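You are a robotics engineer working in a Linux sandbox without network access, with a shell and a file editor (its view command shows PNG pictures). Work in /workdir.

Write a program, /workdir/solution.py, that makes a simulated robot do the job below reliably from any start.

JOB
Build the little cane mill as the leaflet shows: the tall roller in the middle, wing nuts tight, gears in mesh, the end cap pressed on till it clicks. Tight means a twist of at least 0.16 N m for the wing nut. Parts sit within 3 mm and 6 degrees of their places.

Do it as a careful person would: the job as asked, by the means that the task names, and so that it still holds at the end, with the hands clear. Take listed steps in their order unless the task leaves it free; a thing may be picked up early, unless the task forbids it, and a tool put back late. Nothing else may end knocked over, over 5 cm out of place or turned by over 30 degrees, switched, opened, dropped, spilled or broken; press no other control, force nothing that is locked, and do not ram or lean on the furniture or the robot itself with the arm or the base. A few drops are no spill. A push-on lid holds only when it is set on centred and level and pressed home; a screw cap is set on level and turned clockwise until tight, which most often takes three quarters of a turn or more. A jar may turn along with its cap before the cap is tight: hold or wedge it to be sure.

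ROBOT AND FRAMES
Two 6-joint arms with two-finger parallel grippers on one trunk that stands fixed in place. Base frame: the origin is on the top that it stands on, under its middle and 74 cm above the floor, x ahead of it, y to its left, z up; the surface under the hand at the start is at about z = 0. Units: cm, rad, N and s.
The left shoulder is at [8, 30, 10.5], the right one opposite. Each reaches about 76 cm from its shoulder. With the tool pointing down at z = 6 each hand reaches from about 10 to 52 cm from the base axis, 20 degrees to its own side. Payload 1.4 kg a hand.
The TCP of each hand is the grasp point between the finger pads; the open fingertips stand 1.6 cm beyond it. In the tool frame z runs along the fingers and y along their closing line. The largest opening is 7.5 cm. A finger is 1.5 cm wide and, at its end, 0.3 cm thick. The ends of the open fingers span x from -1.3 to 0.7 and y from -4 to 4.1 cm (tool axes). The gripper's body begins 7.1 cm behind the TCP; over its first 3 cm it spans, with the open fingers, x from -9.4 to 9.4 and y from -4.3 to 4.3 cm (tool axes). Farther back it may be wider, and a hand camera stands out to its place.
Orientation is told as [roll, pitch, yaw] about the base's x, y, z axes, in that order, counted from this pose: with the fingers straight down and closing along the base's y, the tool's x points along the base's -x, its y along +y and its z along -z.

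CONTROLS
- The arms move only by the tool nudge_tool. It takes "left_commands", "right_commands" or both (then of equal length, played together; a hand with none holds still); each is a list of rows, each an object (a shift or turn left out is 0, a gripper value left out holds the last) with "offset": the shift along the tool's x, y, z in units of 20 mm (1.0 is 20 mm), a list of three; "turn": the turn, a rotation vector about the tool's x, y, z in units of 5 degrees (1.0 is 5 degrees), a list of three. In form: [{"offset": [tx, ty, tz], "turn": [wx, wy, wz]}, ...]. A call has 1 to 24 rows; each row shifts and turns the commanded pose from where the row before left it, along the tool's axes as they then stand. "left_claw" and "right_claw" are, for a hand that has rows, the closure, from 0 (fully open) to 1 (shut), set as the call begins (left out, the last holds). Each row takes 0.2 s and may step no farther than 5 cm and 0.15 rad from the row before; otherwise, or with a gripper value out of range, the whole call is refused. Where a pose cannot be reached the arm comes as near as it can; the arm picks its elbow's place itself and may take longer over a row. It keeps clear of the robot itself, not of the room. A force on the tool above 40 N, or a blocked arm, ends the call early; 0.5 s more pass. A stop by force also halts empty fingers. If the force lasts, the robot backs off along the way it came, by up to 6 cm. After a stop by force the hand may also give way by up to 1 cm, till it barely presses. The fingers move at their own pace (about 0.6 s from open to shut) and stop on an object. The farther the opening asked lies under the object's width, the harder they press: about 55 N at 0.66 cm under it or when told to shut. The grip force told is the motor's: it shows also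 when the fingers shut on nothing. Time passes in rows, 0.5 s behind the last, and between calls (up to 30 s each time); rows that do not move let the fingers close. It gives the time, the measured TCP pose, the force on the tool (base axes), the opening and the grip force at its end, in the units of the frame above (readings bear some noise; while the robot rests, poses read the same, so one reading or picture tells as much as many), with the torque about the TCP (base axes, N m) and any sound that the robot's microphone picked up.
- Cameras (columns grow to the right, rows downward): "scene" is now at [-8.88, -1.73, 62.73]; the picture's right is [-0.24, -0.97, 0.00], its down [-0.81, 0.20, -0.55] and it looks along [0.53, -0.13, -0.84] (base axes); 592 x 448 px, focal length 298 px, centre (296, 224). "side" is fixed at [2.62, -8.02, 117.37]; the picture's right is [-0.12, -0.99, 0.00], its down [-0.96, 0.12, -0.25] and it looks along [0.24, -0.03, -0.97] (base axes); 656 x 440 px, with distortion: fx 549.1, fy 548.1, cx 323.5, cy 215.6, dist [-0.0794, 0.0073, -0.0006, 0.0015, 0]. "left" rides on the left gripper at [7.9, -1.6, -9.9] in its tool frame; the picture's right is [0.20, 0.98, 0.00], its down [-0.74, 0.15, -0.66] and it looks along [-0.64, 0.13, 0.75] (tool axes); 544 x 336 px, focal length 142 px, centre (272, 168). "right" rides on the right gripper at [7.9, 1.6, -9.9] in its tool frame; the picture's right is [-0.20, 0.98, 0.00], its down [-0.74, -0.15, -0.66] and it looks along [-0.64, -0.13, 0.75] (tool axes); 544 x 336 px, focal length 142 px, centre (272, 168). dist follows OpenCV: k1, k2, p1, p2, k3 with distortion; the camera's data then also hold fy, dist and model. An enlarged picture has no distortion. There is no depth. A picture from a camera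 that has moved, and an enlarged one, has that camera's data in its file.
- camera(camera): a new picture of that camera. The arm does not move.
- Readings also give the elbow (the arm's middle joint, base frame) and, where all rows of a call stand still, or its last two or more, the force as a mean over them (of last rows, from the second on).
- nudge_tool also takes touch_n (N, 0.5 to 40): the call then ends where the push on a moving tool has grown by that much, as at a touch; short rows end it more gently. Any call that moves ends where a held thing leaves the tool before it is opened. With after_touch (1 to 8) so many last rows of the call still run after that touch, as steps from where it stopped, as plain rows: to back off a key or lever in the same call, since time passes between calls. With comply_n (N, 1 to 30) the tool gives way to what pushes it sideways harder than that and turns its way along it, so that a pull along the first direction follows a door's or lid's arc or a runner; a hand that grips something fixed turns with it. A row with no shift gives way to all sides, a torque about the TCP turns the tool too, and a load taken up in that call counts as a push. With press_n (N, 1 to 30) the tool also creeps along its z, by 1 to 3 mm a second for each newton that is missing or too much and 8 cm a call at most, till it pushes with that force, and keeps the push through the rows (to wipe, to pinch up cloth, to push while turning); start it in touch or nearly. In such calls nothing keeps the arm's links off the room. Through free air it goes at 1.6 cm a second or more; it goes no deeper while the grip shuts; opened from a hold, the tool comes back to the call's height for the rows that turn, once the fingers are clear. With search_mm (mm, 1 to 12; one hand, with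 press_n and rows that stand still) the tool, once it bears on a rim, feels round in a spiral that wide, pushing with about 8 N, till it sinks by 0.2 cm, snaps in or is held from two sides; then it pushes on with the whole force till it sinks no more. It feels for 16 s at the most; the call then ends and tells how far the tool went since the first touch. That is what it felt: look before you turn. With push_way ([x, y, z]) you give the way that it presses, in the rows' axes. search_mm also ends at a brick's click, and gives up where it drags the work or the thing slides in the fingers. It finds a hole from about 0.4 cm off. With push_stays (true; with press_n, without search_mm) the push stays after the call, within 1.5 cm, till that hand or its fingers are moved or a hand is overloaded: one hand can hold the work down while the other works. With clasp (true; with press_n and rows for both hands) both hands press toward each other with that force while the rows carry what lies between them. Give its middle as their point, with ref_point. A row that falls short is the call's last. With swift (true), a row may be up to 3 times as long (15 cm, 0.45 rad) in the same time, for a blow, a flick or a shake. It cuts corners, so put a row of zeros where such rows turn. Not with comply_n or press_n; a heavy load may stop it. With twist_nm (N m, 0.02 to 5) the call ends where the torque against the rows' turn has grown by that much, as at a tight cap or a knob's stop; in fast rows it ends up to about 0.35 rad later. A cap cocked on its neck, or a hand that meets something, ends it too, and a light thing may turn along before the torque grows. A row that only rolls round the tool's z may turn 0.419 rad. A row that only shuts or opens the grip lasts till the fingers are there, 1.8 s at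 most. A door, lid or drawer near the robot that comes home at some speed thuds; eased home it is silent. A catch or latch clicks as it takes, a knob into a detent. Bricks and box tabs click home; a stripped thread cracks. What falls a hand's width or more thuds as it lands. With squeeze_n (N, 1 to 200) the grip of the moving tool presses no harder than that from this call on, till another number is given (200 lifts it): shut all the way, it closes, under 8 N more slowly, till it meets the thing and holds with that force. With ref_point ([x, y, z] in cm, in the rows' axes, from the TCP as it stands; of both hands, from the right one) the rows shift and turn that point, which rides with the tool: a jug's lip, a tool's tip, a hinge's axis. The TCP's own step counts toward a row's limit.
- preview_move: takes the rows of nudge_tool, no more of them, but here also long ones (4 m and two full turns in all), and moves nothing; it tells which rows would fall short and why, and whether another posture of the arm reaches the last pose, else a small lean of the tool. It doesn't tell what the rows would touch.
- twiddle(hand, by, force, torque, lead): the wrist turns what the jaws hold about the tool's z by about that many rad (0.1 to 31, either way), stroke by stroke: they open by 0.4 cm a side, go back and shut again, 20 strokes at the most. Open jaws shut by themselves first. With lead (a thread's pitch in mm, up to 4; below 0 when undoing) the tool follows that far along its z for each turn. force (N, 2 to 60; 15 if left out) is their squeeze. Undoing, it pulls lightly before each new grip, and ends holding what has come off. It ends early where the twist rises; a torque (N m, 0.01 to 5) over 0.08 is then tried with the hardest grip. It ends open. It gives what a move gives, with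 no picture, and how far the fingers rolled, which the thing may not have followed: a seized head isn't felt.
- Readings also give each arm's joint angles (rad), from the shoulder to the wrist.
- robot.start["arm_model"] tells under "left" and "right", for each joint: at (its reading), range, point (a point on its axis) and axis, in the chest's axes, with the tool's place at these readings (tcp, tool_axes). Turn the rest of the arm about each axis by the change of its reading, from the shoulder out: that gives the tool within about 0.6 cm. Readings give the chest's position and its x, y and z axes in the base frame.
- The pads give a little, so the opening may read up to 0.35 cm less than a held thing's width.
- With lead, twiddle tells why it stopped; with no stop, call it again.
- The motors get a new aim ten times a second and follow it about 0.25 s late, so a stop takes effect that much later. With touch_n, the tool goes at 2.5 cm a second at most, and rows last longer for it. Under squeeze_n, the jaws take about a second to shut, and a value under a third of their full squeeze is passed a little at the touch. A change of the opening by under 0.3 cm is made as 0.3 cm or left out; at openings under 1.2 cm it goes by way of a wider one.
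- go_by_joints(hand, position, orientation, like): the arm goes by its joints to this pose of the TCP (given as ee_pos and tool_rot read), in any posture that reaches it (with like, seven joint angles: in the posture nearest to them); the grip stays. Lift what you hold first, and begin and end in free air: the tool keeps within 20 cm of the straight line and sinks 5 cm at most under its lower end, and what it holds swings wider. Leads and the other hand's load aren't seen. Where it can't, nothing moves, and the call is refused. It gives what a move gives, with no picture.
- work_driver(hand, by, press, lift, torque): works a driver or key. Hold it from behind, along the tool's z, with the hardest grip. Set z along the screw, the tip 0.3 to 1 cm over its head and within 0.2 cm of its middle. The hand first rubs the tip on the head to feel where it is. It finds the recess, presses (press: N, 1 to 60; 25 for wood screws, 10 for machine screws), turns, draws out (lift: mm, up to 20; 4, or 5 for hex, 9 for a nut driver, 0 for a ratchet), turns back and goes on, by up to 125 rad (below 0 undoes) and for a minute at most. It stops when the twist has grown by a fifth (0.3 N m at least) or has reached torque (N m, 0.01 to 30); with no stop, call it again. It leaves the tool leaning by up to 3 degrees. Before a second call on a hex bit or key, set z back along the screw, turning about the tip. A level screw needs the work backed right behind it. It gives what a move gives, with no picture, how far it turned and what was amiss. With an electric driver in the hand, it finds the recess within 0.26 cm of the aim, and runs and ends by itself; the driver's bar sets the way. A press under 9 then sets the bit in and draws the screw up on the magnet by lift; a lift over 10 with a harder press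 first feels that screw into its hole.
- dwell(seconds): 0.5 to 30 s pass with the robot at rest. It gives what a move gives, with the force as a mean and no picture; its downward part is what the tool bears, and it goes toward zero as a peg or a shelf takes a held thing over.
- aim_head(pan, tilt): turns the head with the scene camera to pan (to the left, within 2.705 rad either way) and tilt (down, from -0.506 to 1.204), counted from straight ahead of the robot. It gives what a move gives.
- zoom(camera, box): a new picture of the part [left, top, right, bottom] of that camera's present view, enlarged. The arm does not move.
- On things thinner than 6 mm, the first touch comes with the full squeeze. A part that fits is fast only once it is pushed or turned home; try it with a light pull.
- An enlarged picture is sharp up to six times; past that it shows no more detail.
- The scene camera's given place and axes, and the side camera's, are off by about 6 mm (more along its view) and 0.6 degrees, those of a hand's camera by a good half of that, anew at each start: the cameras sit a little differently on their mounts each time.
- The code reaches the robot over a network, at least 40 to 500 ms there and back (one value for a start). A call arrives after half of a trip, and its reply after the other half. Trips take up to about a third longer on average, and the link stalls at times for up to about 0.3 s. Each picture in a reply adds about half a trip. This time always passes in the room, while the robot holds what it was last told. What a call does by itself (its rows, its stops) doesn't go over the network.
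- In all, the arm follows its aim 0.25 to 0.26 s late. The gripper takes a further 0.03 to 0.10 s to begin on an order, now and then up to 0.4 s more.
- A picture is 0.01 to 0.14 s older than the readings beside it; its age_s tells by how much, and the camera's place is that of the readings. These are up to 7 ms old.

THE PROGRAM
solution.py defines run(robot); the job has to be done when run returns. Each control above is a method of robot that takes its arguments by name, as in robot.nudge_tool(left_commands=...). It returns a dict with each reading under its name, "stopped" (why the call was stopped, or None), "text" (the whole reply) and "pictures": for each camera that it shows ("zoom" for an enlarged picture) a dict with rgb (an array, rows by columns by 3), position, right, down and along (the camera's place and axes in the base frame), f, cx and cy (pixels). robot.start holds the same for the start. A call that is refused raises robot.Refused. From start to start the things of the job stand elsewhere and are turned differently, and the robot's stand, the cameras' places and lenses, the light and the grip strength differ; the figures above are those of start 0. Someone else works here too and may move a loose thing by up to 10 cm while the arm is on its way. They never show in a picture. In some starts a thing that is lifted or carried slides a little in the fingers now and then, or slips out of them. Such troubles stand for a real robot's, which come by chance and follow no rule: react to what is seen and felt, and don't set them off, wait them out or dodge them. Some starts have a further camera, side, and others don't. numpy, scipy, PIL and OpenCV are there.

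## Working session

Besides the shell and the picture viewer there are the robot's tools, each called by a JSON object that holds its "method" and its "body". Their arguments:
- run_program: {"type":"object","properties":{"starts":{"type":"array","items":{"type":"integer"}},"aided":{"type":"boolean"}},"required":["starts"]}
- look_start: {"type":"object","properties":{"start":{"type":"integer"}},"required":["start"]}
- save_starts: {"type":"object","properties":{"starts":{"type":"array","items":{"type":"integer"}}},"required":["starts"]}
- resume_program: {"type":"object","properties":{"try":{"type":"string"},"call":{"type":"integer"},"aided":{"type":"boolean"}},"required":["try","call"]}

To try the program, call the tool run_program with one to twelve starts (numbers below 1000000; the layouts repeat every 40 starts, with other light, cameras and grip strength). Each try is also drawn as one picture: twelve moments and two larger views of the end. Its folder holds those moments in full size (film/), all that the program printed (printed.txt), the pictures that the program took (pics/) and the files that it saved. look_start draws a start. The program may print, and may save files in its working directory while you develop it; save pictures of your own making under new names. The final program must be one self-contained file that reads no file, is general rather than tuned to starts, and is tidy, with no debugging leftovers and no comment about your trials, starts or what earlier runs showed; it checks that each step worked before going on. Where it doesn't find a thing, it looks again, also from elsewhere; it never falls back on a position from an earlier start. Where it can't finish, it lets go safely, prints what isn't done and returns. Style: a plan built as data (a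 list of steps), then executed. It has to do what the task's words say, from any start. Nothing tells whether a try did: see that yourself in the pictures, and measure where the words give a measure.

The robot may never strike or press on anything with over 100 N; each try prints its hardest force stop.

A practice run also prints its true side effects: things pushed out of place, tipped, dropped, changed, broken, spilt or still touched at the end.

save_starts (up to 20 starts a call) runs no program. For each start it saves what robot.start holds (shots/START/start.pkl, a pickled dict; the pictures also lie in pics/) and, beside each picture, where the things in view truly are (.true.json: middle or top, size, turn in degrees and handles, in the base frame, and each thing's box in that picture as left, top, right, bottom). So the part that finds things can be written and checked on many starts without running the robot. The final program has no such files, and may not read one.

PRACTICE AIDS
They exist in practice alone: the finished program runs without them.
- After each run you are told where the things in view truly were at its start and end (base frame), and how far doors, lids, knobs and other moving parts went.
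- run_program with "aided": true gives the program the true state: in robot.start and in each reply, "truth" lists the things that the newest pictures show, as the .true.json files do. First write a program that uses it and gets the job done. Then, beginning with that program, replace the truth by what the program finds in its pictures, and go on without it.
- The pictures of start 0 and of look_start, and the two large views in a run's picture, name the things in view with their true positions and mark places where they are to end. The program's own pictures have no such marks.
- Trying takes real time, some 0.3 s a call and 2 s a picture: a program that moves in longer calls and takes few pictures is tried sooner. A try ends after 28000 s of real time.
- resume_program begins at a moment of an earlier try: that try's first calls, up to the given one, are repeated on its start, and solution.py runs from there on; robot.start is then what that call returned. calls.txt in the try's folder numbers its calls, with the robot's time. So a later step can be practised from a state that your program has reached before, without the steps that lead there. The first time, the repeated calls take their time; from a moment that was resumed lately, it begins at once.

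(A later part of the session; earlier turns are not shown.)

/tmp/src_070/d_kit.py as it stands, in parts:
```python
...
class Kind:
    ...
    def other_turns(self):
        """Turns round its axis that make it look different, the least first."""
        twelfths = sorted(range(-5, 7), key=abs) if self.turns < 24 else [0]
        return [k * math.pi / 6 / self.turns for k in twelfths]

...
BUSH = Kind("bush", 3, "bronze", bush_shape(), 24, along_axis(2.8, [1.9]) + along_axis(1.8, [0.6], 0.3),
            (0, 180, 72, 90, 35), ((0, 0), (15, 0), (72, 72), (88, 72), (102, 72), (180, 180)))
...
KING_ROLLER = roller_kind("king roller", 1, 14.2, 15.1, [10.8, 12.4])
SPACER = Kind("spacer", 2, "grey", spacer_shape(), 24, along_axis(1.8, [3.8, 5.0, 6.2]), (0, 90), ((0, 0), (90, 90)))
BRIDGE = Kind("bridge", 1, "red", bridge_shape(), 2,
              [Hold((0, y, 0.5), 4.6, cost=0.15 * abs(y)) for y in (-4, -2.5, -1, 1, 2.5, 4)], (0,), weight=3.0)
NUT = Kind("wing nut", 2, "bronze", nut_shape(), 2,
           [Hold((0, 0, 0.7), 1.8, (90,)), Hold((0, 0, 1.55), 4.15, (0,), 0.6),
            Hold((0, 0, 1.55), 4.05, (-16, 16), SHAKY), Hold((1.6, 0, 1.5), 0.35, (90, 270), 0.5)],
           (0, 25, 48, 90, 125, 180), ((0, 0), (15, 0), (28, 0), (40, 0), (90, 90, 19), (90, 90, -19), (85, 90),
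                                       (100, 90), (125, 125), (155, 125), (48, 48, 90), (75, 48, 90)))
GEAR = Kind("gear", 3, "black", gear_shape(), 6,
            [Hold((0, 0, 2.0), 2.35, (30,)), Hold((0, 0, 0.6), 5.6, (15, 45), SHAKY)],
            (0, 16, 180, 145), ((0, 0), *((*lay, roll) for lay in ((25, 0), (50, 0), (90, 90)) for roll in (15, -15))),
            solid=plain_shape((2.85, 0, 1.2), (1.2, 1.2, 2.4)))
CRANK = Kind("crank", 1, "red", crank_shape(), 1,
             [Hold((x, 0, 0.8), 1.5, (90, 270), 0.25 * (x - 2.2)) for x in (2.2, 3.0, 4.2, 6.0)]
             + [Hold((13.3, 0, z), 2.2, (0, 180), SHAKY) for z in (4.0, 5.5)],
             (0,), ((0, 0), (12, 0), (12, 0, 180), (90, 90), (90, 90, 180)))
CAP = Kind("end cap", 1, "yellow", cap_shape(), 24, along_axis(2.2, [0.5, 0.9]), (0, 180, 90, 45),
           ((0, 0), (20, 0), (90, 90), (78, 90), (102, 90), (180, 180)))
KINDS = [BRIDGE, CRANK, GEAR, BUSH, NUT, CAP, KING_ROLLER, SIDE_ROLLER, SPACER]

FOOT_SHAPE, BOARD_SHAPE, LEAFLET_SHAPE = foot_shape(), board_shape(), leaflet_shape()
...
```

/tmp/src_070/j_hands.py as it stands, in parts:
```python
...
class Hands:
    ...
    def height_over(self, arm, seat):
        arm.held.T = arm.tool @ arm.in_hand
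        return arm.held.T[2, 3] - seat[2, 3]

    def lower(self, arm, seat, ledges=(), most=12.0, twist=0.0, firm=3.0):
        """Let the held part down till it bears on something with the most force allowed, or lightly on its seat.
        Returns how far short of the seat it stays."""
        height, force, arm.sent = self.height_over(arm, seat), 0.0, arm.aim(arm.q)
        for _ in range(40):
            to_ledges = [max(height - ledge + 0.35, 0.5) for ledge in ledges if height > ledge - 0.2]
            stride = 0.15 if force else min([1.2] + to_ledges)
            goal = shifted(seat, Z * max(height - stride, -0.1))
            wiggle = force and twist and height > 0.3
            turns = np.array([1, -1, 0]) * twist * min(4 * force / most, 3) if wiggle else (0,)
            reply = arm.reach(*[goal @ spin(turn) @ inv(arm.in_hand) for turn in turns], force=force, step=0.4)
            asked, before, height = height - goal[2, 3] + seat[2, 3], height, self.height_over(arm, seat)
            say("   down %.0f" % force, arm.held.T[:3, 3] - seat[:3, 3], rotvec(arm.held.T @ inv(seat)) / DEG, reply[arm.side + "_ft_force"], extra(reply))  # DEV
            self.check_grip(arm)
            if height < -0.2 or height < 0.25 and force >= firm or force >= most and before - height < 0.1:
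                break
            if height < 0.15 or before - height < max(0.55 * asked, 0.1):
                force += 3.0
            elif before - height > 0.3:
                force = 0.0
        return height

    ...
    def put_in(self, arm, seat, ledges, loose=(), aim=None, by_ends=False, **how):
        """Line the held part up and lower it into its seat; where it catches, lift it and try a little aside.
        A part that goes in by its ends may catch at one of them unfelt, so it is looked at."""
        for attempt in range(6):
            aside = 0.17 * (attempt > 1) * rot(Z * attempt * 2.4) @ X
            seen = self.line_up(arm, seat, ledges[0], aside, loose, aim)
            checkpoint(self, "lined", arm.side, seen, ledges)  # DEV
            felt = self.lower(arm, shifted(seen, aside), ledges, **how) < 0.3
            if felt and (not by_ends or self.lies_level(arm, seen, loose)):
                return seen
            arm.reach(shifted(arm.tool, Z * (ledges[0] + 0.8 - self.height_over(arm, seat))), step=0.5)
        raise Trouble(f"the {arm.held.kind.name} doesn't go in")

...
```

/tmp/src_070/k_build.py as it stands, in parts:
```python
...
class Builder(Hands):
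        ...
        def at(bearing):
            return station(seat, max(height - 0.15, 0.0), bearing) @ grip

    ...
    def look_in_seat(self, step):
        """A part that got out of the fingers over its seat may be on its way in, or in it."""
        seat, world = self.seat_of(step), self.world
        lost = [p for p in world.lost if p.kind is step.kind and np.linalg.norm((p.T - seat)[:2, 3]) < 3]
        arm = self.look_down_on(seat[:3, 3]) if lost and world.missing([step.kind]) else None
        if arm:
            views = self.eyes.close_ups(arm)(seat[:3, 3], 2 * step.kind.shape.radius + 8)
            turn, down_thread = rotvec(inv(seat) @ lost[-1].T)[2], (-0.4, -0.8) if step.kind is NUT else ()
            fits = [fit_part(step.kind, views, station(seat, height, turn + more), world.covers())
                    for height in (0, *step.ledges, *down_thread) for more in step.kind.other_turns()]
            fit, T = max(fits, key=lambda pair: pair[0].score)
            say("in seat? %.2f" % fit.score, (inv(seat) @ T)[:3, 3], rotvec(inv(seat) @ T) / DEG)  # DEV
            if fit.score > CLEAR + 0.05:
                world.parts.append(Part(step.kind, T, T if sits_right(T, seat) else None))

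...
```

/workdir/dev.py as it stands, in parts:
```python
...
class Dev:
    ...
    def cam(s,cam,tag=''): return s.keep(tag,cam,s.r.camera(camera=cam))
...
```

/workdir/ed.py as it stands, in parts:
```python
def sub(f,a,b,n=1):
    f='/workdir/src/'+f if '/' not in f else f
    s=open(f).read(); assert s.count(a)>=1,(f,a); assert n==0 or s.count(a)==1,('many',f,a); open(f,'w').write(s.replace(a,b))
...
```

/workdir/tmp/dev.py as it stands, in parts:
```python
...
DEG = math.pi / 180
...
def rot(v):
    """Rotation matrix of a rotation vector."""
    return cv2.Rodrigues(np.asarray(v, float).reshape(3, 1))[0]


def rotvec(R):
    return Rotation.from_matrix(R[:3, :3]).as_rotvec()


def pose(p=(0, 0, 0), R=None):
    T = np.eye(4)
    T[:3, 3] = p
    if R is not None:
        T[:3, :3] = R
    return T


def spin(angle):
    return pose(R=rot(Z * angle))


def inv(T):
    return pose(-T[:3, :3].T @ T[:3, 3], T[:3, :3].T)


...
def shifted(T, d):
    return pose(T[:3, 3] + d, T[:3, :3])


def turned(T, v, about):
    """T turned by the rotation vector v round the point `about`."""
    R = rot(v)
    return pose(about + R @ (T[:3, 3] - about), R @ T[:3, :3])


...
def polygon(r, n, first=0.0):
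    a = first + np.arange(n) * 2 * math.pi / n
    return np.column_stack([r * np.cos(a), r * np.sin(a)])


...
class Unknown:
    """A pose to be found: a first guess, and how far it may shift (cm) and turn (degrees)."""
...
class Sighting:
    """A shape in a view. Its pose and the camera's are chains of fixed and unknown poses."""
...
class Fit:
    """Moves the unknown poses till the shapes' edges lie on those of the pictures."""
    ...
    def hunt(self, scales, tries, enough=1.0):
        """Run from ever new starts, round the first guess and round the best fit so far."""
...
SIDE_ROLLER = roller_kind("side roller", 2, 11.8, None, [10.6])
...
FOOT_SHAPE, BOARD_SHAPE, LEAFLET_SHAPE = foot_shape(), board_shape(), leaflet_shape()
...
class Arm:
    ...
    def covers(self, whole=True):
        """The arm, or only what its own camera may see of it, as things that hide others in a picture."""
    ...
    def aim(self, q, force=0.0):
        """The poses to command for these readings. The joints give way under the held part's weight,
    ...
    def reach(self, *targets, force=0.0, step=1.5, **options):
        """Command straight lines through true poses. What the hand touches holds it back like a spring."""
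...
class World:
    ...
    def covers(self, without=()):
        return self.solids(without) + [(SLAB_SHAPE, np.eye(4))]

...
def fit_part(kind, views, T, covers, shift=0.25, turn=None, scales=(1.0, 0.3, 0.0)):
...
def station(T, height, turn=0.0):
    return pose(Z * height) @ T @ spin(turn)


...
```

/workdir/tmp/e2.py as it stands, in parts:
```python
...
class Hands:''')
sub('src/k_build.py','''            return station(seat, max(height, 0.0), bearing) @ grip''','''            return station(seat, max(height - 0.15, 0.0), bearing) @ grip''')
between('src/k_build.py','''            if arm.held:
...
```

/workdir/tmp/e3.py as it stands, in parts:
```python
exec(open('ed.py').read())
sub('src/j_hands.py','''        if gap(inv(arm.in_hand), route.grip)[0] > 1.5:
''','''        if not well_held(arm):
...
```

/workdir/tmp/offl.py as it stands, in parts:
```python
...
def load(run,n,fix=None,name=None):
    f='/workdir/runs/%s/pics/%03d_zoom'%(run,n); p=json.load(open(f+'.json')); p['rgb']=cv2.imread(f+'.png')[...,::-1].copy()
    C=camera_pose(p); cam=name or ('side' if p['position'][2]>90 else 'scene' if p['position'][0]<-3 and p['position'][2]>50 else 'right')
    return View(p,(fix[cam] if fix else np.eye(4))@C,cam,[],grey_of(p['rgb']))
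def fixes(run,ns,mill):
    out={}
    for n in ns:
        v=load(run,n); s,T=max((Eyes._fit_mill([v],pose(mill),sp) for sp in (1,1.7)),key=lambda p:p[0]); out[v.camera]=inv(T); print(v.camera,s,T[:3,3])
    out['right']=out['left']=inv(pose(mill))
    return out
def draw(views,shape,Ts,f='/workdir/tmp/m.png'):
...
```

View /workdir/tmp/m.png

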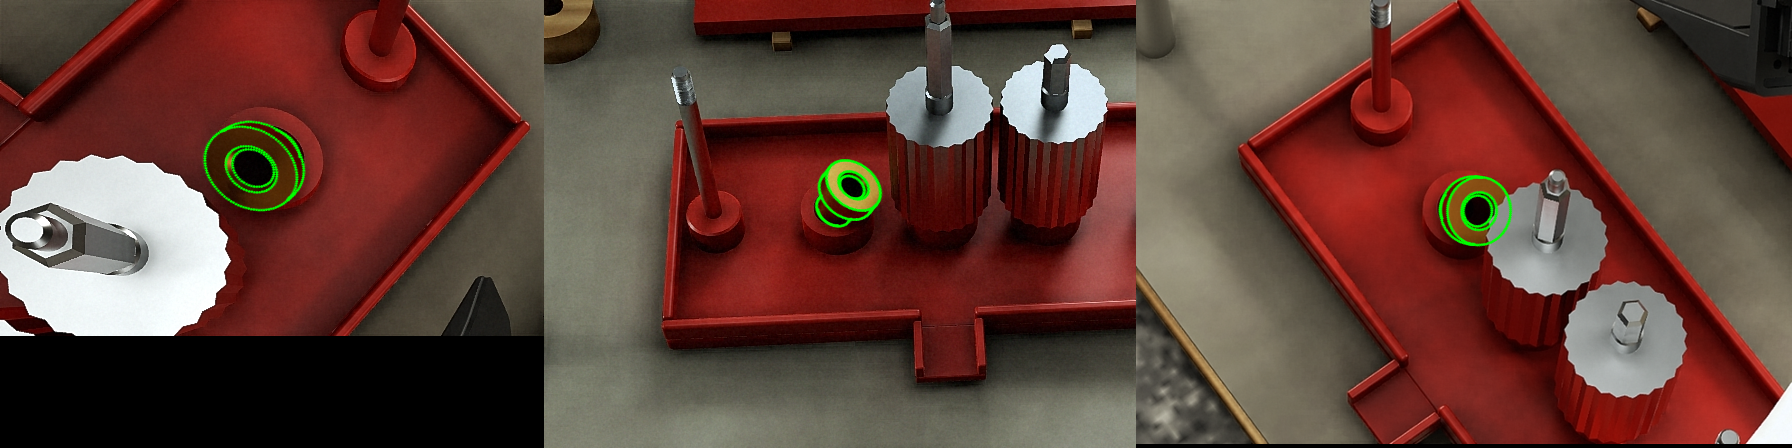

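```bash
cd /workdir && export OMP_NUM_THREADS=1 OPENBLAS_NUM_THREADS=1 && cat > tmp/hold.py <<'E'
from offl import *
import pickle, time
run='071_start416'; mill=(32.5,-2.0,1.2)
fix=fixes(run,[670,671],mill)
# board-based fixes from tiles
for ns in ((664,666,668,670,672,674),):
    pass
rows=[]
for trio in ((538,539,540),(556,557,558),(573,574,575),(593,594,595),(612,613,614),(631,632,633),(713,714,715),(729,730,731),(1004,1005,1006)):
    vs=[load(run,trio[0],fix,'left'),load(run,trio[1],fix),load(run,trio[2],fix)]
    v=vs[0]; cam=Unknown(v.C,1.2,3.5)
    f=Fit([Sighting(v,BOARD_SHAPE,[np.eye(4)],[cam],[])],[cam]).hunt((1.0,0.5,0.2,0.05,0,0),12); v.C=cam.T
    best=None
    for z in (2.0,2.6):
        pl=Unknown(pose((14,38,z)),0.5,2.0)
        g=Fit([Sighting(v,SIDE_ROLLER.shape,[pl])],[pl]).hunt((1,0.4,0.1,0,0),8)
        if best is None or g.score>best[0]: best=(g.score,pl.T)
    print(trio,'board %.2f'%f.score,f.counts,'roller %.2f'%best[0],best[1][:3,3],rotvec(best[1])/DEG)
    if trio[0] in (538,713):
        draw(vs,SIDE_ROLLER.shape,[best[1]],'/workdir/tmp/a%d.png'%trio[0]); draw(vs,BOARD_SHAPE,[np.eye(4)],'/workdir/tmp/b%d.png'%trio[0])
cv2.imwrite('/workdir/tmp/m.png',np.vstack([cv2.imread('/workdir/tmp/%s.png'%n) for n in ('a538','b538','a713')]))
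E
cd tmp && python3 hold.py
```

```text
scene 0.5723951868184649 [32.49 -1.47  0.66]
side 0.3573114242363226 [34.59 -1.03  0.95]
(538, 539, 540) board 0.33 [198] roller 0.49 [14.3  38.11  1.91] [-0.71 -0.1   0.  ]
(556, 557, 558) board 0.30 [197] roller 0.47 [14.3  38.16  1.85] [-0.12 -0.58 -0.  ]
(573, 574, 575) board 0.32 [198] roller 0.48 [14.34 38.11  1.88] [-0.02 -0.34 -0.  ]
(593, 594, 595) board 0.29 [197] roller 0.45 [14.45 38.28  1.93] [-1.02 -1.02  0.  ]
(612, 613, 614) board 0.29 [197] roller 0.47 [14.14 38.26  1.86] [ 0.18 -0.71 -0.  ]
(631, 632, 633) board 0.31 [197] roller 0.47 [14.51 38.18  1.9 ] [-0.85 -0.79 -0.  ]
(713, 714, 715) board 0.32 [199] roller 0.48 [14.24 38.03  1.88] [-0.88 -0.21 -0.  ]
(729, 730, 731) board 0.28 [197] roller 0.38 [14.37 37.97  1.87] [-1.95 -1.7   0.  ]
(1004, 1005, 1006) board 0.29 [197] roller 0.46 [14.29 38.33  1.92] [-0.14 -0.55  0.  ]
```

View /workdir/tmp/m.png

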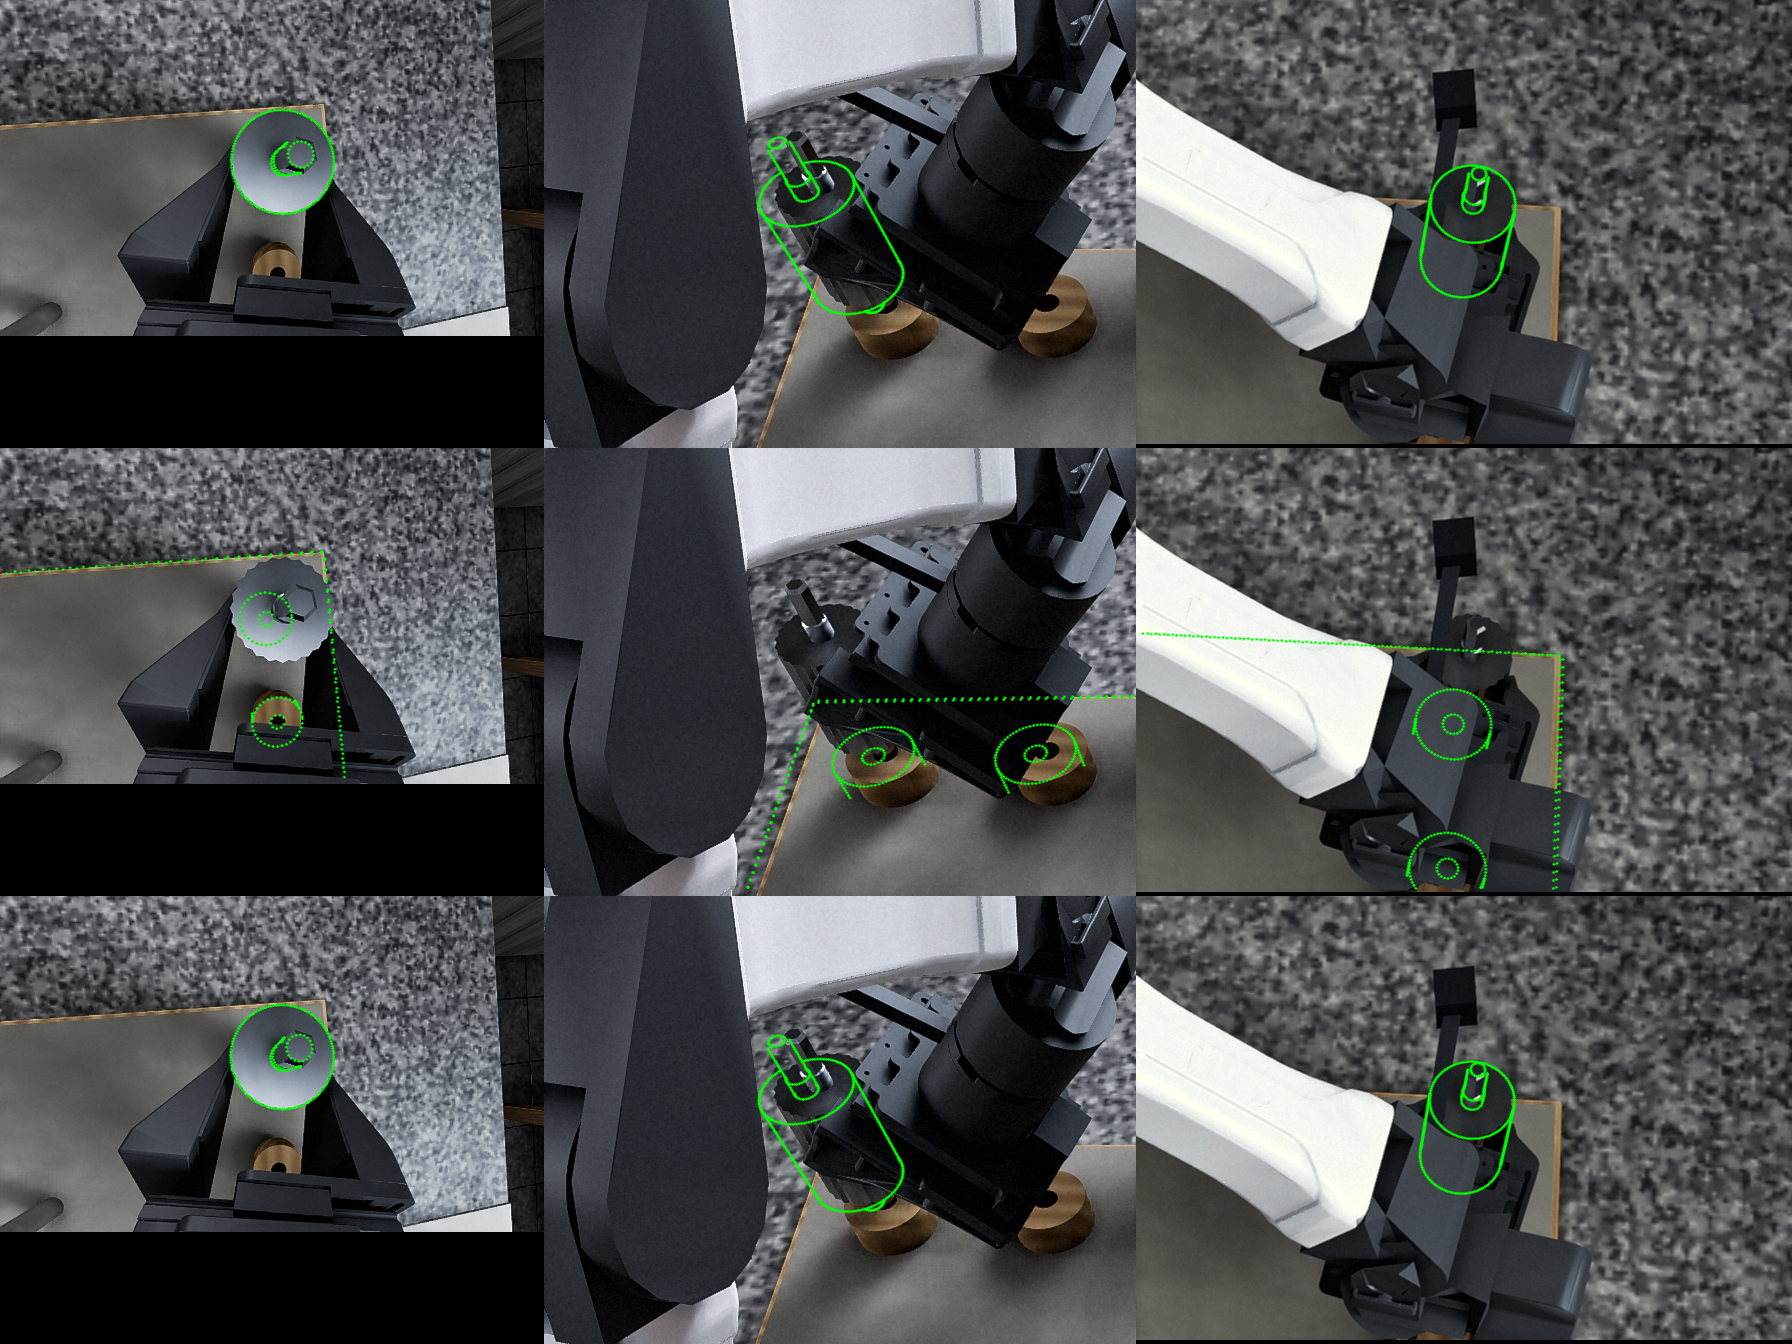

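```bash
cd /workdir && python3 - <<'E'
from ed import sub
sub('k_build.py', '''        """A part that got out of the fingers over its seat may be on its way in, or in it."""''',
 '''        """A part that was lost at its seat may be in it, on its way in, or cocked where it enters."""''')
sub('k_build.py', '''            turn, down_thread = rotvec(inv(seat) @ lost[-1].T)[2], (-0.4, -0.8) if step.kind is NUT else ()
            fits = [fit_part(step.kind, views, station(seat, height, turn + more), world.covers())
                    for height in (0, *step.ledges, *down_thread) for more in step.kind.other_turns()]
''', '''            turns = rotvec(inv(seat) @ lost[-1].T)[2] + np.array(step.kind.other_turns())
            heights = (0, *step.ledges, *((-0.4, -0.8) if step.kind is NUT else ()))
            poses = [station(seat, height, turn) for height in heights for turn in turns]
            poses += [turned(station(seat, entry - 0.4, turn), (*lean, 0), seat[:3, 3] + Z * entry)
                      for entry in step.ledges[:1] for turn in turns for lean in polygon(20 * DEG, 8)]
            fits = [fit_part(step.kind, views, T, world.covers()) for T in poses]
''')
sub('j_hands.py', '''        """Let the held part down till it bears on something with the most force allowed, or lightly on its seat.
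        Returns how far short of the seat it stays."""
        height, force, arm.sent = self.height_over(arm, seat), 0.0, arm.aim(arm.q)
        for _ in range(40):''', '''        """Let the held part down till it bears on something with the most force allowed, or lightly on its seat.
        A roller that has entered and jams is rocked. Returns how far short of the seat the part stays."""
        height, force, arm.sent = self.height_over(arm, seat), 0.0, arm.aim(arm.q)
        lowest, rocked_under = height, ledges[0] - 0.25 if ledges and arm.held.kind in ROLLERS else 0.0
        for _ in range(40):''')
sub('j_hands.py', '''            reply = arm.reach(*[goal @ spin(turn) @ inv(arm.in_hand) for turn in turns], force=force, step=0.4)
''', '''            way = [shifted(goal, (*aside, 0)) for aside in polygon(0.3, 6) if force > 3 and 0.3 < height < rocked_under]
            way += [goal @ spin(turn) for turn in turns]
            reply = arm.reach(*(way @ inv(arm.in_hand)), force=force, step=0.4)
''')
sub('j_hands.py', '''            if height < -0.2 or height < 0.25 and force >= firm or force >= most and before - height < 0.1:
                break
            if height < 0.15 or before - height < max(0.55 * asked, 0.1):
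                force += 3.0
            elif before - height > 0.3:
                force = 0.0
        return height''', '''            held_up = reply["stopped"] or force >= most and before - height < 0.1
            if height < -0.2 or height < 0.25 and force >= firm or held_up:
                break
            if height < 0.15 or before - height < max(0.55 * asked, 0.1):
                force = min(force + 3.0, most)
            elif lowest - height > 0.3:
                force = 0.0
            lowest = min(lowest, height)
        return height''')
sub('j_hands.py', '''        """Line the held part up and lower it into its seat; where it catches, lift it and try a little aside.
        A part that goes in by its ends may catch at one of them unfelt, so it is looked at."""
        for attempt in range(6):
            aside = 0.17 * (attempt > 1) * rot(Z * attempt * 2.4) @ X''', '''        """Line the held part up and lower it into its seat; where it catches, lift it and try ever farther aside,
        the most often with a roller, which hides its hole. A part that goes in by its ends may catch at one of them
        unfelt, so it is looked at."""
        for attempt in range(12 if arm.held.kind in ROLLERS else 6):
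            aside = 0.12 * math.sqrt(attempt) * (attempt > 1) * rot(Z * attempt * 2.4) @ X''')
sub('d_kit.py', '''KINDS = [BRIDGE, CRANK, GEAR, BUSH, NUT, CAP, KING_ROLLER, SIDE_ROLLER, SPACER]
''', '''ROLLERS = [KING_ROLLER, SIDE_ROLLER]
KINDS = [BRIDGE, CRANK, GEAR, BUSH, NUT, CAP, *ROLLERS, SPACER]
''')
E
grep -n "KING_ROLLER, SIDE_ROLLER\|\"steel\"" src/*.py; grep -n "def polygon" -A4 src/*.py; grep -n "def turned" -A4 src/*.py; grep -n "self.lower(\|put_in(" src/*.py
```

```text
src/d_kit.py:233:    return Kind(name, count, "steel", roller_shape(top, tip), 24, holds + along_axis(1.1, shaft_holds, 3.5),
src/d_kit.py:260:ROLLERS = [KING_ROLLER, SIDE_ROLLER]
src/g_eyes.py:184:SEARCHES = [[BRIDGE, CRANK], [BUSH, NUT], [CAP], [KING_ROLLER, SIDE_ROLLER], [GEAR], [SPACER]]
src/g_eyes.py:359:        if kind.colour in ("steel", "grey"):
src/g_eyes.py:395:            for kind in (KING_ROLLER, SIDE_ROLLER):
src/h_plan.py:89:    hanging = (widths > 1.2) | (part.kind.colour != "steel") | (spot.T[2, 2] > 0.9)
src/h_plan.py:169:    if kind.colour == "steel":
src/k_build.py:97:        rollers, halfway = self.world.seated(KING_ROLLER, SIDE_ROLLER), station(seat, *spot.way[-2])
src/k_build.py:171:        roller = self.world.seated_at(seat, KING_ROLLER, SIDE_ROLLER)
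src/b_shape.py:7:def polygon(r, n, first=0.0):
src/b_shape.py-8-    a = first + np.arange(n) * 2 * math.pi / n
src/b_shape.py-9-    return np.column_stack([r * np.cos(a), r * np.sin(a)])
src/b_shape.py-10-
src/b_shape.py-11-
src/a_geo.py:64:def turned(T, v, about):
src/a_geo.py-65-    """T turned by the rotation vector v round the point `about`."""
src/a_geo.py-66-    R = rot(v)
src/a_geo.py-67-    return pose(about + R @ (T[:3, 3] - about), R @ T[:3, :3])
src/a_geo.py-68-
src/j_hands.py:450:    def put_in(self, arm, seat, ledges, loose=(), aim=None, by_ends=False, **how):
src/j_hands.py:458:            felt = self.lower(arm, shifted(seen, aside), ledges, **how) < 0.3
src/j_hands.py:471:            self.lower(arm, seat, most=3.0)
src/j_hands.py:481:            self.put_in(arm, T, (2.0,))
src/j_hands.py:483:            self.lower(arm, T, most=3.0)
src/k_build.py:66:        return arm, self.put_in(arm, seat, step.ledges, most=most)
src/k_build.py:99:        self.put_in(arm, halfway, np.subtract(step.ledges[:2], pause), rollers, on_king, firm=0.0)
src/k_build.py:101:        self.put_in(arm, station(seat, threaded), np.subtract(step.ledges[2:4], threaded), rollers,
src/k_build.py:113:        self.put_in(arm, thread @ spin(half), step.ledges)
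src/k_build.py:189:        entered = self.put_in(arm, aim(), ledges, [roller], aim, most=step.push, twist=9 * DEG, firm=0.0)
src/k_build.py:195:        if self.lower(arm, shifted(seat, outward), step.ledges, step.push, twist=5 * DEG) > 0.3:
```

```bash
cd /workdir && grep -n "ROLLERS" src/*.py && grep -n "def lower" -A75 src/j_hands.py
```

```text
src/d_kit.py:260:ROLLERS = [KING_ROLLER, SIDE_ROLLER]
src/d_kit.py:261:KINDS = [BRIDGE, CRANK, GEAR, BUSH, NUT, CAP, *ROLLERS, SPACER]
src/j_hands.py:421:        lowest, rocked_under = height, ledges[0] - 0.25 if ledges and arm.held.kind in ROLLERS else 0.0
src/j_hands.py:454:        for attempt in range(12 if arm.held.kind in ROLLERS else 6):
417:    def lower(self, arm, seat, ledges=(), most=12.0, twist=0.0, firm=3.0):
418-        """Let the held part down till it bears on something with the most force allowed, or lightly on its seat.
419-        A roller that has entered and jams is rocked. Returns how far short of the seat the part stays."""
420-        height, force, arm.sent = self.height_over(arm, seat), 0.0, arm.aim(arm.q)
421-        lowest, rocked_under = height, ledges[0] - 0.25 if ledges and arm.held.kind in ROLLERS else 0.0
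422-        for _ in range(40):
423-            to_ledges = [max(height - ledge + 0.35, 0.5) for ledge in ledges if height > ledge - 0.2]
424-            stride = 0.15 if force else min([1.2] + to_ledges)
425-            goal = shifted(seat, Z * max(height - stride, -0.1))
426-            wiggle = force and twist and height > 0.3
427-            turns = np.array([1, -1, 0]) * twist * min(4 * force / most, 3) if wiggle else (0,)
428-            way = [shifted(goal, (*aside, 0)) for aside in polygon(0.3, 6) if force > 3 and 0.3 < height < rocked_under]
429-            way += [goal @ spin(turn) for turn in turns]
430-            reply = arm.reach(*(way @ inv(arm.in_hand)), force=force, step=0.4)
431-            asked, before, height = height - goal[2, 3] + seat[2, 3], height, self.height_over(arm, seat)
432-            say("   down %.0f" % force, arm.held.T[:3, 3] - seat[:3, 3], rotvec(arm.held.T @ inv(seat)) / DEG, reply[arm.side + "_ft_force"], extra(reply))  # DEV
433-            self.check_grip(arm)
434-            held_up = reply["stopped"] or force >= most and before - height < 0.1
435-            if height < -0.2 or height < 0.25 and force >= firm or held_up:
436-                break
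437-            if height < 0.15 or before - height < max(0.55 * asked, 0.1):
438-                force = min(force + 3.0, most)
439-            elif lowest - height > 0.3:
440-                force = 0.0
441-            lowest = min(lowest, height)
442-        return height
443-
444-    def lies_level(self, arm, seat, loose):
445-        """Look whether the held part has come down to a seat with both its ends."""
446-        self.sight_held(arm, True, loose, 0.5)
447-        say("  level", (inv(seat) @ arm.held.T)[:3, 3], "%.1f" % (arm.held.tilt / DEG))  # DEV
448-        return self.height_over(arm, seat) < 0.3 and arm.held.tilt < 1.7 * DEG
449-
450-    def put_in(self, arm, seat, ledges, loose=(), aim=None, by_ends=False, **how):
451-        """Line the held part up and lower it into its seat; where it catches, lift it and try ever farther aside,
452-        the most often with a roller, which hides its hole. A part that goes in by its ends may catch at one of them
453-        unfelt, so it is looked at."""
454-        for attempt in range(12 if arm.held.kind in ROLLERS else 6):
455-            aside = 0.12 * math.sqrt(attempt) * (attempt > 1) * rot(Z * attempt * 2.4) @ X
456-            seen = self.line_up(arm, seat, ledges[0], aside, loose, aim)
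457-            checkpoint(self, "lined", arm.side, seen, ledges)  # DEV
458-            felt = self.lower(arm, shifted(seen, aside), ledges, **how) < 0.3
459-            if felt and (not by_ends or self.lies_level(arm, seen, loose)):
460-                return seen
461-            arm.reach(shifted(arm.tool, Z * (ledges[0] + 0.8 - self.height_over(arm, seat))), step=0.5)
462-        raise Trouble(f"the {arm.held.kind.name} doesn't go in")
463-
464-    def ease_down(self, arm, seat, shoulder, loose):
465-        """Work the held part down over a shoulder in small circles, till it is seen to lie on its seat."""
466-        for attempt in range(6):
467-            heights = shoulder + np.linspace(0.35, -0.45, 16)
468-            asides = [0.3 * rot(Z * (2.1 * i + attempt)) @ X for i in range(len(heights))]
469-            way = [shifted(seat, Z * height + aside) @ inv(arm.in_hand) for height, aside in zip(heights, asides)]
470-            arm.reach(*way, step=0.6)
471-            self.lower(arm, seat, most=3.0)
472-            if self.lies_level(arm, seat, loose):
473-                return
474-            self.move_part(arm, shifted(seat, Z * (shoulder + 0.5)))
475-        raise Trouble(f"the {arm.held.kind.name} doesn't go down")
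476-
477-    def set_down(self, arm, spot, T):
478-        """Let the held part go at a spot on its way."""
479-        part = arm.held
480-        if spot.socket:
481-            self.put_in(arm, T, (2.0,))
482-        else:
483-            self.lower(arm, T, most=3.0)
484-        self.let_go(arm)
485-        part.T = (spot.rest or spot).T
486-        if spot.rest not in (None, spot) and part.kind.turns < 24:
487-            self.find_again(arm, part)
488-
489-    def rise(self, arm):
490-        """Draw the hand and what it holds straight up, out of whatever it is in."""
491-        for _ in range(8):
492-            goal = shifted(arm.tool, Z * 1.6)
```

```bash
cd /workdir && diff -r /tmp/src_070 src; cat exp/crank.py; cat src/harness.py 2>/dev/null || cat harness.py
```

```text
diff -r /tmp/src_070/d_kit.py src/d_kit.py
260c260,261
< KINDS = [BRIDGE, CRANK, GEAR, BUSH, NUT, CAP, KING_ROLLER, SIDE_ROLLER, SPACER]
---
> ROLLERS = [KING_ROLLER, SIDE_ROLLER]
> KINDS = [BRIDGE, CRANK, GEAR, BUSH, NUT, CAP, *ROLLERS, SPACER]
diff -r /tmp/src_070/j_hands.py src/j_hands.py
419c419
<         Returns how far short of the seat it stays."""
---
>         A roller that has entered and jams is rocked. Returns how far short of the seat the part stays."""
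420a421
>         lowest, rocked_under = height, ledges[0] - 0.25 if ledges and arm.held.kind in ROLLERS else 0.0
427c428,430
<             reply = arm.reach(*[goal @ spin(turn) @ inv(arm.in_hand) for turn in turns], force=force, step=0.4)
---
>             way = [shifted(goal, (*aside, 0)) for aside in polygon(0.3, 6) if force > 3 and 0.3 < height < rocked_under]
>             way += [goal @ spin(turn) for turn in turns]
>             reply = arm.reach(*(way @ inv(arm.in_hand)), force=force, step=0.4)
431c434,435
<             if height < -0.2 or height < 0.25 and force >= firm or force >= most and before - height < 0.1:
---
>             held_up = reply["stopped"] or force >= most and before - height < 0.1
>             if height < -0.2 or height < 0.25 and force >= firm or held_up:
434,435c438,439
<                 force += 3.0
<             elif before - height > 0.3:
---
>                 force = min(force + 3.0, most)
>             elif lowest - height > 0.3:
436a441
>             lowest = min(lowest, height)
446,449c451,455
<         """Line the held part up and lower it into its seat; where it catches, lift it and try a little aside.
<         A part that goes in by its ends may catch at one of them unfelt, so it is looked at."""
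<         for attempt in range(6):
<             aside = 0.17 * (attempt > 1) * rot(Z * attempt * 2.4) @ X
---
>         """Line the held part up and lower it into its seat; where it catches, lift it and try ever farther aside,
>         the most often with a roller, which hides its hole. A part that goes in by its ends may catch at one of them
>         unfelt, so it is looked at."""
>         for attempt in range(12 if arm.held.kind in ROLLERS else 6):
>             aside = 0.12 * math.sqrt(attempt) * (attempt > 1) * rot(Z * attempt * 2.4) @ X
diff -r /tmp/src_070/k_build.py src/k_build.py
264c264
<         """A part that got out of the fingers over its seat may be on its way in, or in it."""
---
>         """A part that was lost at its seat may be in it, on its way in, or cocked where it enters."""
270,272c270,275
<             turn, down_thread = rotvec(inv(seat) @ lost[-1].T)[2], (-0.4, -0.8) if step.kind is NUT else ()
<             fits = [fit_part(step.kind, views, station(seat, height, turn + more), world.covers())
<                     for height in (0, *step.ledges, *down_thread) for more in step.kind.other_turns()]
---
>             turns = rotvec(inv(seat) @ lost[-1].T)[2] + np.array(step.kind.other_turns())
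>             heights = (0, *step.ledges, *((-0.4, -0.8) if step.kind is NUT else ()))
>             poses = [station(seat, height, turn) for height in heights for turn in turns]
>             poses += [turned(station(seat, entry - 0.4, turn), (*lean, 0), seat[:3, 3] + Z * entry)
>                       for entry in step.ledges[:1] for turn in turns for lean in polygon(20 * DEG, 8)]
>             fits = [fit_part(step.kind, views, T, world.covers()) for T in poses]
def experiment(robot):
    b = rebuild(robot, 412, 16, {10: -131, 12: 157})
    global ATTEMPTS
    ATTEMPTS = 4
    setop = Arm.set_opening
    def noted(self, opening, **k):
        r = setop(self, opening, **k)
        if opening == 0.0 and not self.held:
            for cam in ('scene', 'side', self.side): snap(b, 'grip_' + cam, cam, self.tool[:3, 3], 12)
            say('CLOSED', self.opening)
        return r
    Arm.set_opening = noted
    go_on(b)

# ======== dev harness
import os, pickle, sys, time, traceback, io
np.set_printoptions(precision=2, suppress=True, linewidth=200)
_D = dict(n=0, t0=time.time(), img=0, robot=None)
def say(*a):
    with open('log.txt', 'a') as f: print('%4d %4.0f' % (_D['n'], time.time() - _D['t0']), *a, file=f)
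def show(tag, fit):
    os.makedirs('dbg', exist_ok=True); views = []
    for s in fit.sightings:
        if s.view not in views: views.append(s.view)
    ims = []
    for v in views:
        im = v.rgb[..., ::-1].copy()
        for s in fit.sightings:
            if s.view is v:
                for p in s.trace()[1]: cv2.circle(im, tuple((p * 16).astype(int)), 9, (0, 255, 0), -1, cv2.LINE_AA, 4)
        ims.append(cv2.copyMakeBorder(im, 0, 448 - im.shape[0], 0, 0, 0))
    cv2.imwrite('dbg/%04d_%s.jpg' % (_D['n'], tag), np.hstack(ims), [1, 90])
_NAMED = lambda: {**{'K' + k.name: k for k in KINDS}, **{'S' + s.name: s for s in PLAN}, **{n: v for n, v in globals().items() if n.endswith('_SHAPE') or isinstance(v, type) and v.__module__ == Shape.__module__}}
class _P(pickle.Pickler):
    def persistent_id(s, o):
        if isinstance(o, _Robot): return 'robot'
        return s.names.get(id(o))
class _U(pickle.Unpickler):
    def persistent_load(s, n): return _D['robot'] if n == 'robot' else _NAMED()[n]
def checkpoint(b, tag, *args):
    os.makedirs('ck', exist_ok=True)
    with open('ck/%04d.pkl' % _D['n'], 'wb') as f:
        p = _P(f); p.names = {id(v): n for n, v in _NAMED().items()}; p.dump((b, tag, args, None))
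    say('CK', tag, *[a.name for a in args if isinstance(a, Step)])
def restore(path):
    b, tag, args, parts = _U(open(path, 'rb')).load()
    b.link.clicks = getattr(b.link, 'clicks', 0); b.link.last = _D['robot'].start; _D['n'] = int(os.path.basename(path)[:4])
    for a in b.world.arms.values(): _old_arm(a)
    return b, args
def extra(r): return ' / '.join(l for l in r['text'].splitlines() if not l.startswith(('time_s', 'left_', 'right_', 'chest', 'head', 'left joints', 'right joints')))[:500]
def truths(*names):
    if not _D['robot'].start.get('truth'): return ''
    r = _D['robot'].camera(camera='scene')
    return [(t['centre'], t['yaw'], t['tilt']) for t in r.get('truth', []) if any(n in t['name'] for n in names)]
def snap(b, tag, camera, point, height):
    os.makedirs('dbg', exist_ok=True); cv2.imwrite('dbg/%04d_%s.jpg' % (_D['n'], tag), b.eyes.shoot(camera, np.array(point, float), height).rgb[..., ::-1])
class _Robot:
    def __init__(s, r): s.r, s.start, s.Refused = r, r.start, r.Refused
    def __getattr__(s, name):
        f = getattr(s.r, name)
        def call(**k):
            r = f(**k); _D['n'] += 1; _D['last'] = r
            if r.get('truth'): _D['truth'] = r['truth']
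            if name not in ('zoom', 'camera'):
                with open('moves.txt', 'a') as o: print(_D['n'], name, {a: (len(v) if 'commands' in a else v) for a, v in k.items()}, '|', extra(r), file=o)
            return r
        return call
_run = run
def run(robot):
    _D['robot'] = robot = _Robot(robot); _D['t0'] = time.time()
    try: experiment(robot)
    except Exception: say(traceback.format_exc())
    say('END')
def experiment(robot): _run(robot)
def go_on(b): b.work(); b.withdraw()
def _old_arm(a):
    if hasattr(a, 'drawn_mount'):
        a.first_mount, a.mount_doubt = a.drawn_mount @ pose(a.errors[12:15], rot(a.errors[15:18])), 1.0; a.errors[12:18] = 0; del a.drawn_mount
def rebuild(robot, start, done, turns={}):
    """A builder for a resumed unaided try: `done` steps are built in, arms parked."""
    robot.start = pickle.load(open('/workdir/shots/%d/start.pkl' % start, 'rb'))
    b = Builder(robot); b.link.call('dwell', seconds=0.5)
    assert b.eyes.find_mill()
    for i, s in enumerate(PLAN[:done]):
        if s.skill != 'screw_on':
            T = b.seat_of(s) @ spin(turns.get(i, 0) * DEG); b.world.parts.append(Part(s.kind, T, T, tight=True))
    tiles = b.eyes.tiles(); b.eyes.find_bystanders(tiles); b.eyes.survey(tiles, b.eyes.shoot_fixed)
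    for arm in b.world.arms.values(): b.calibrate(arm)
    for arm in b.world.arms.values(): b.park(arm)
    checkpoint(b, 'rebuilt')
    return b
```

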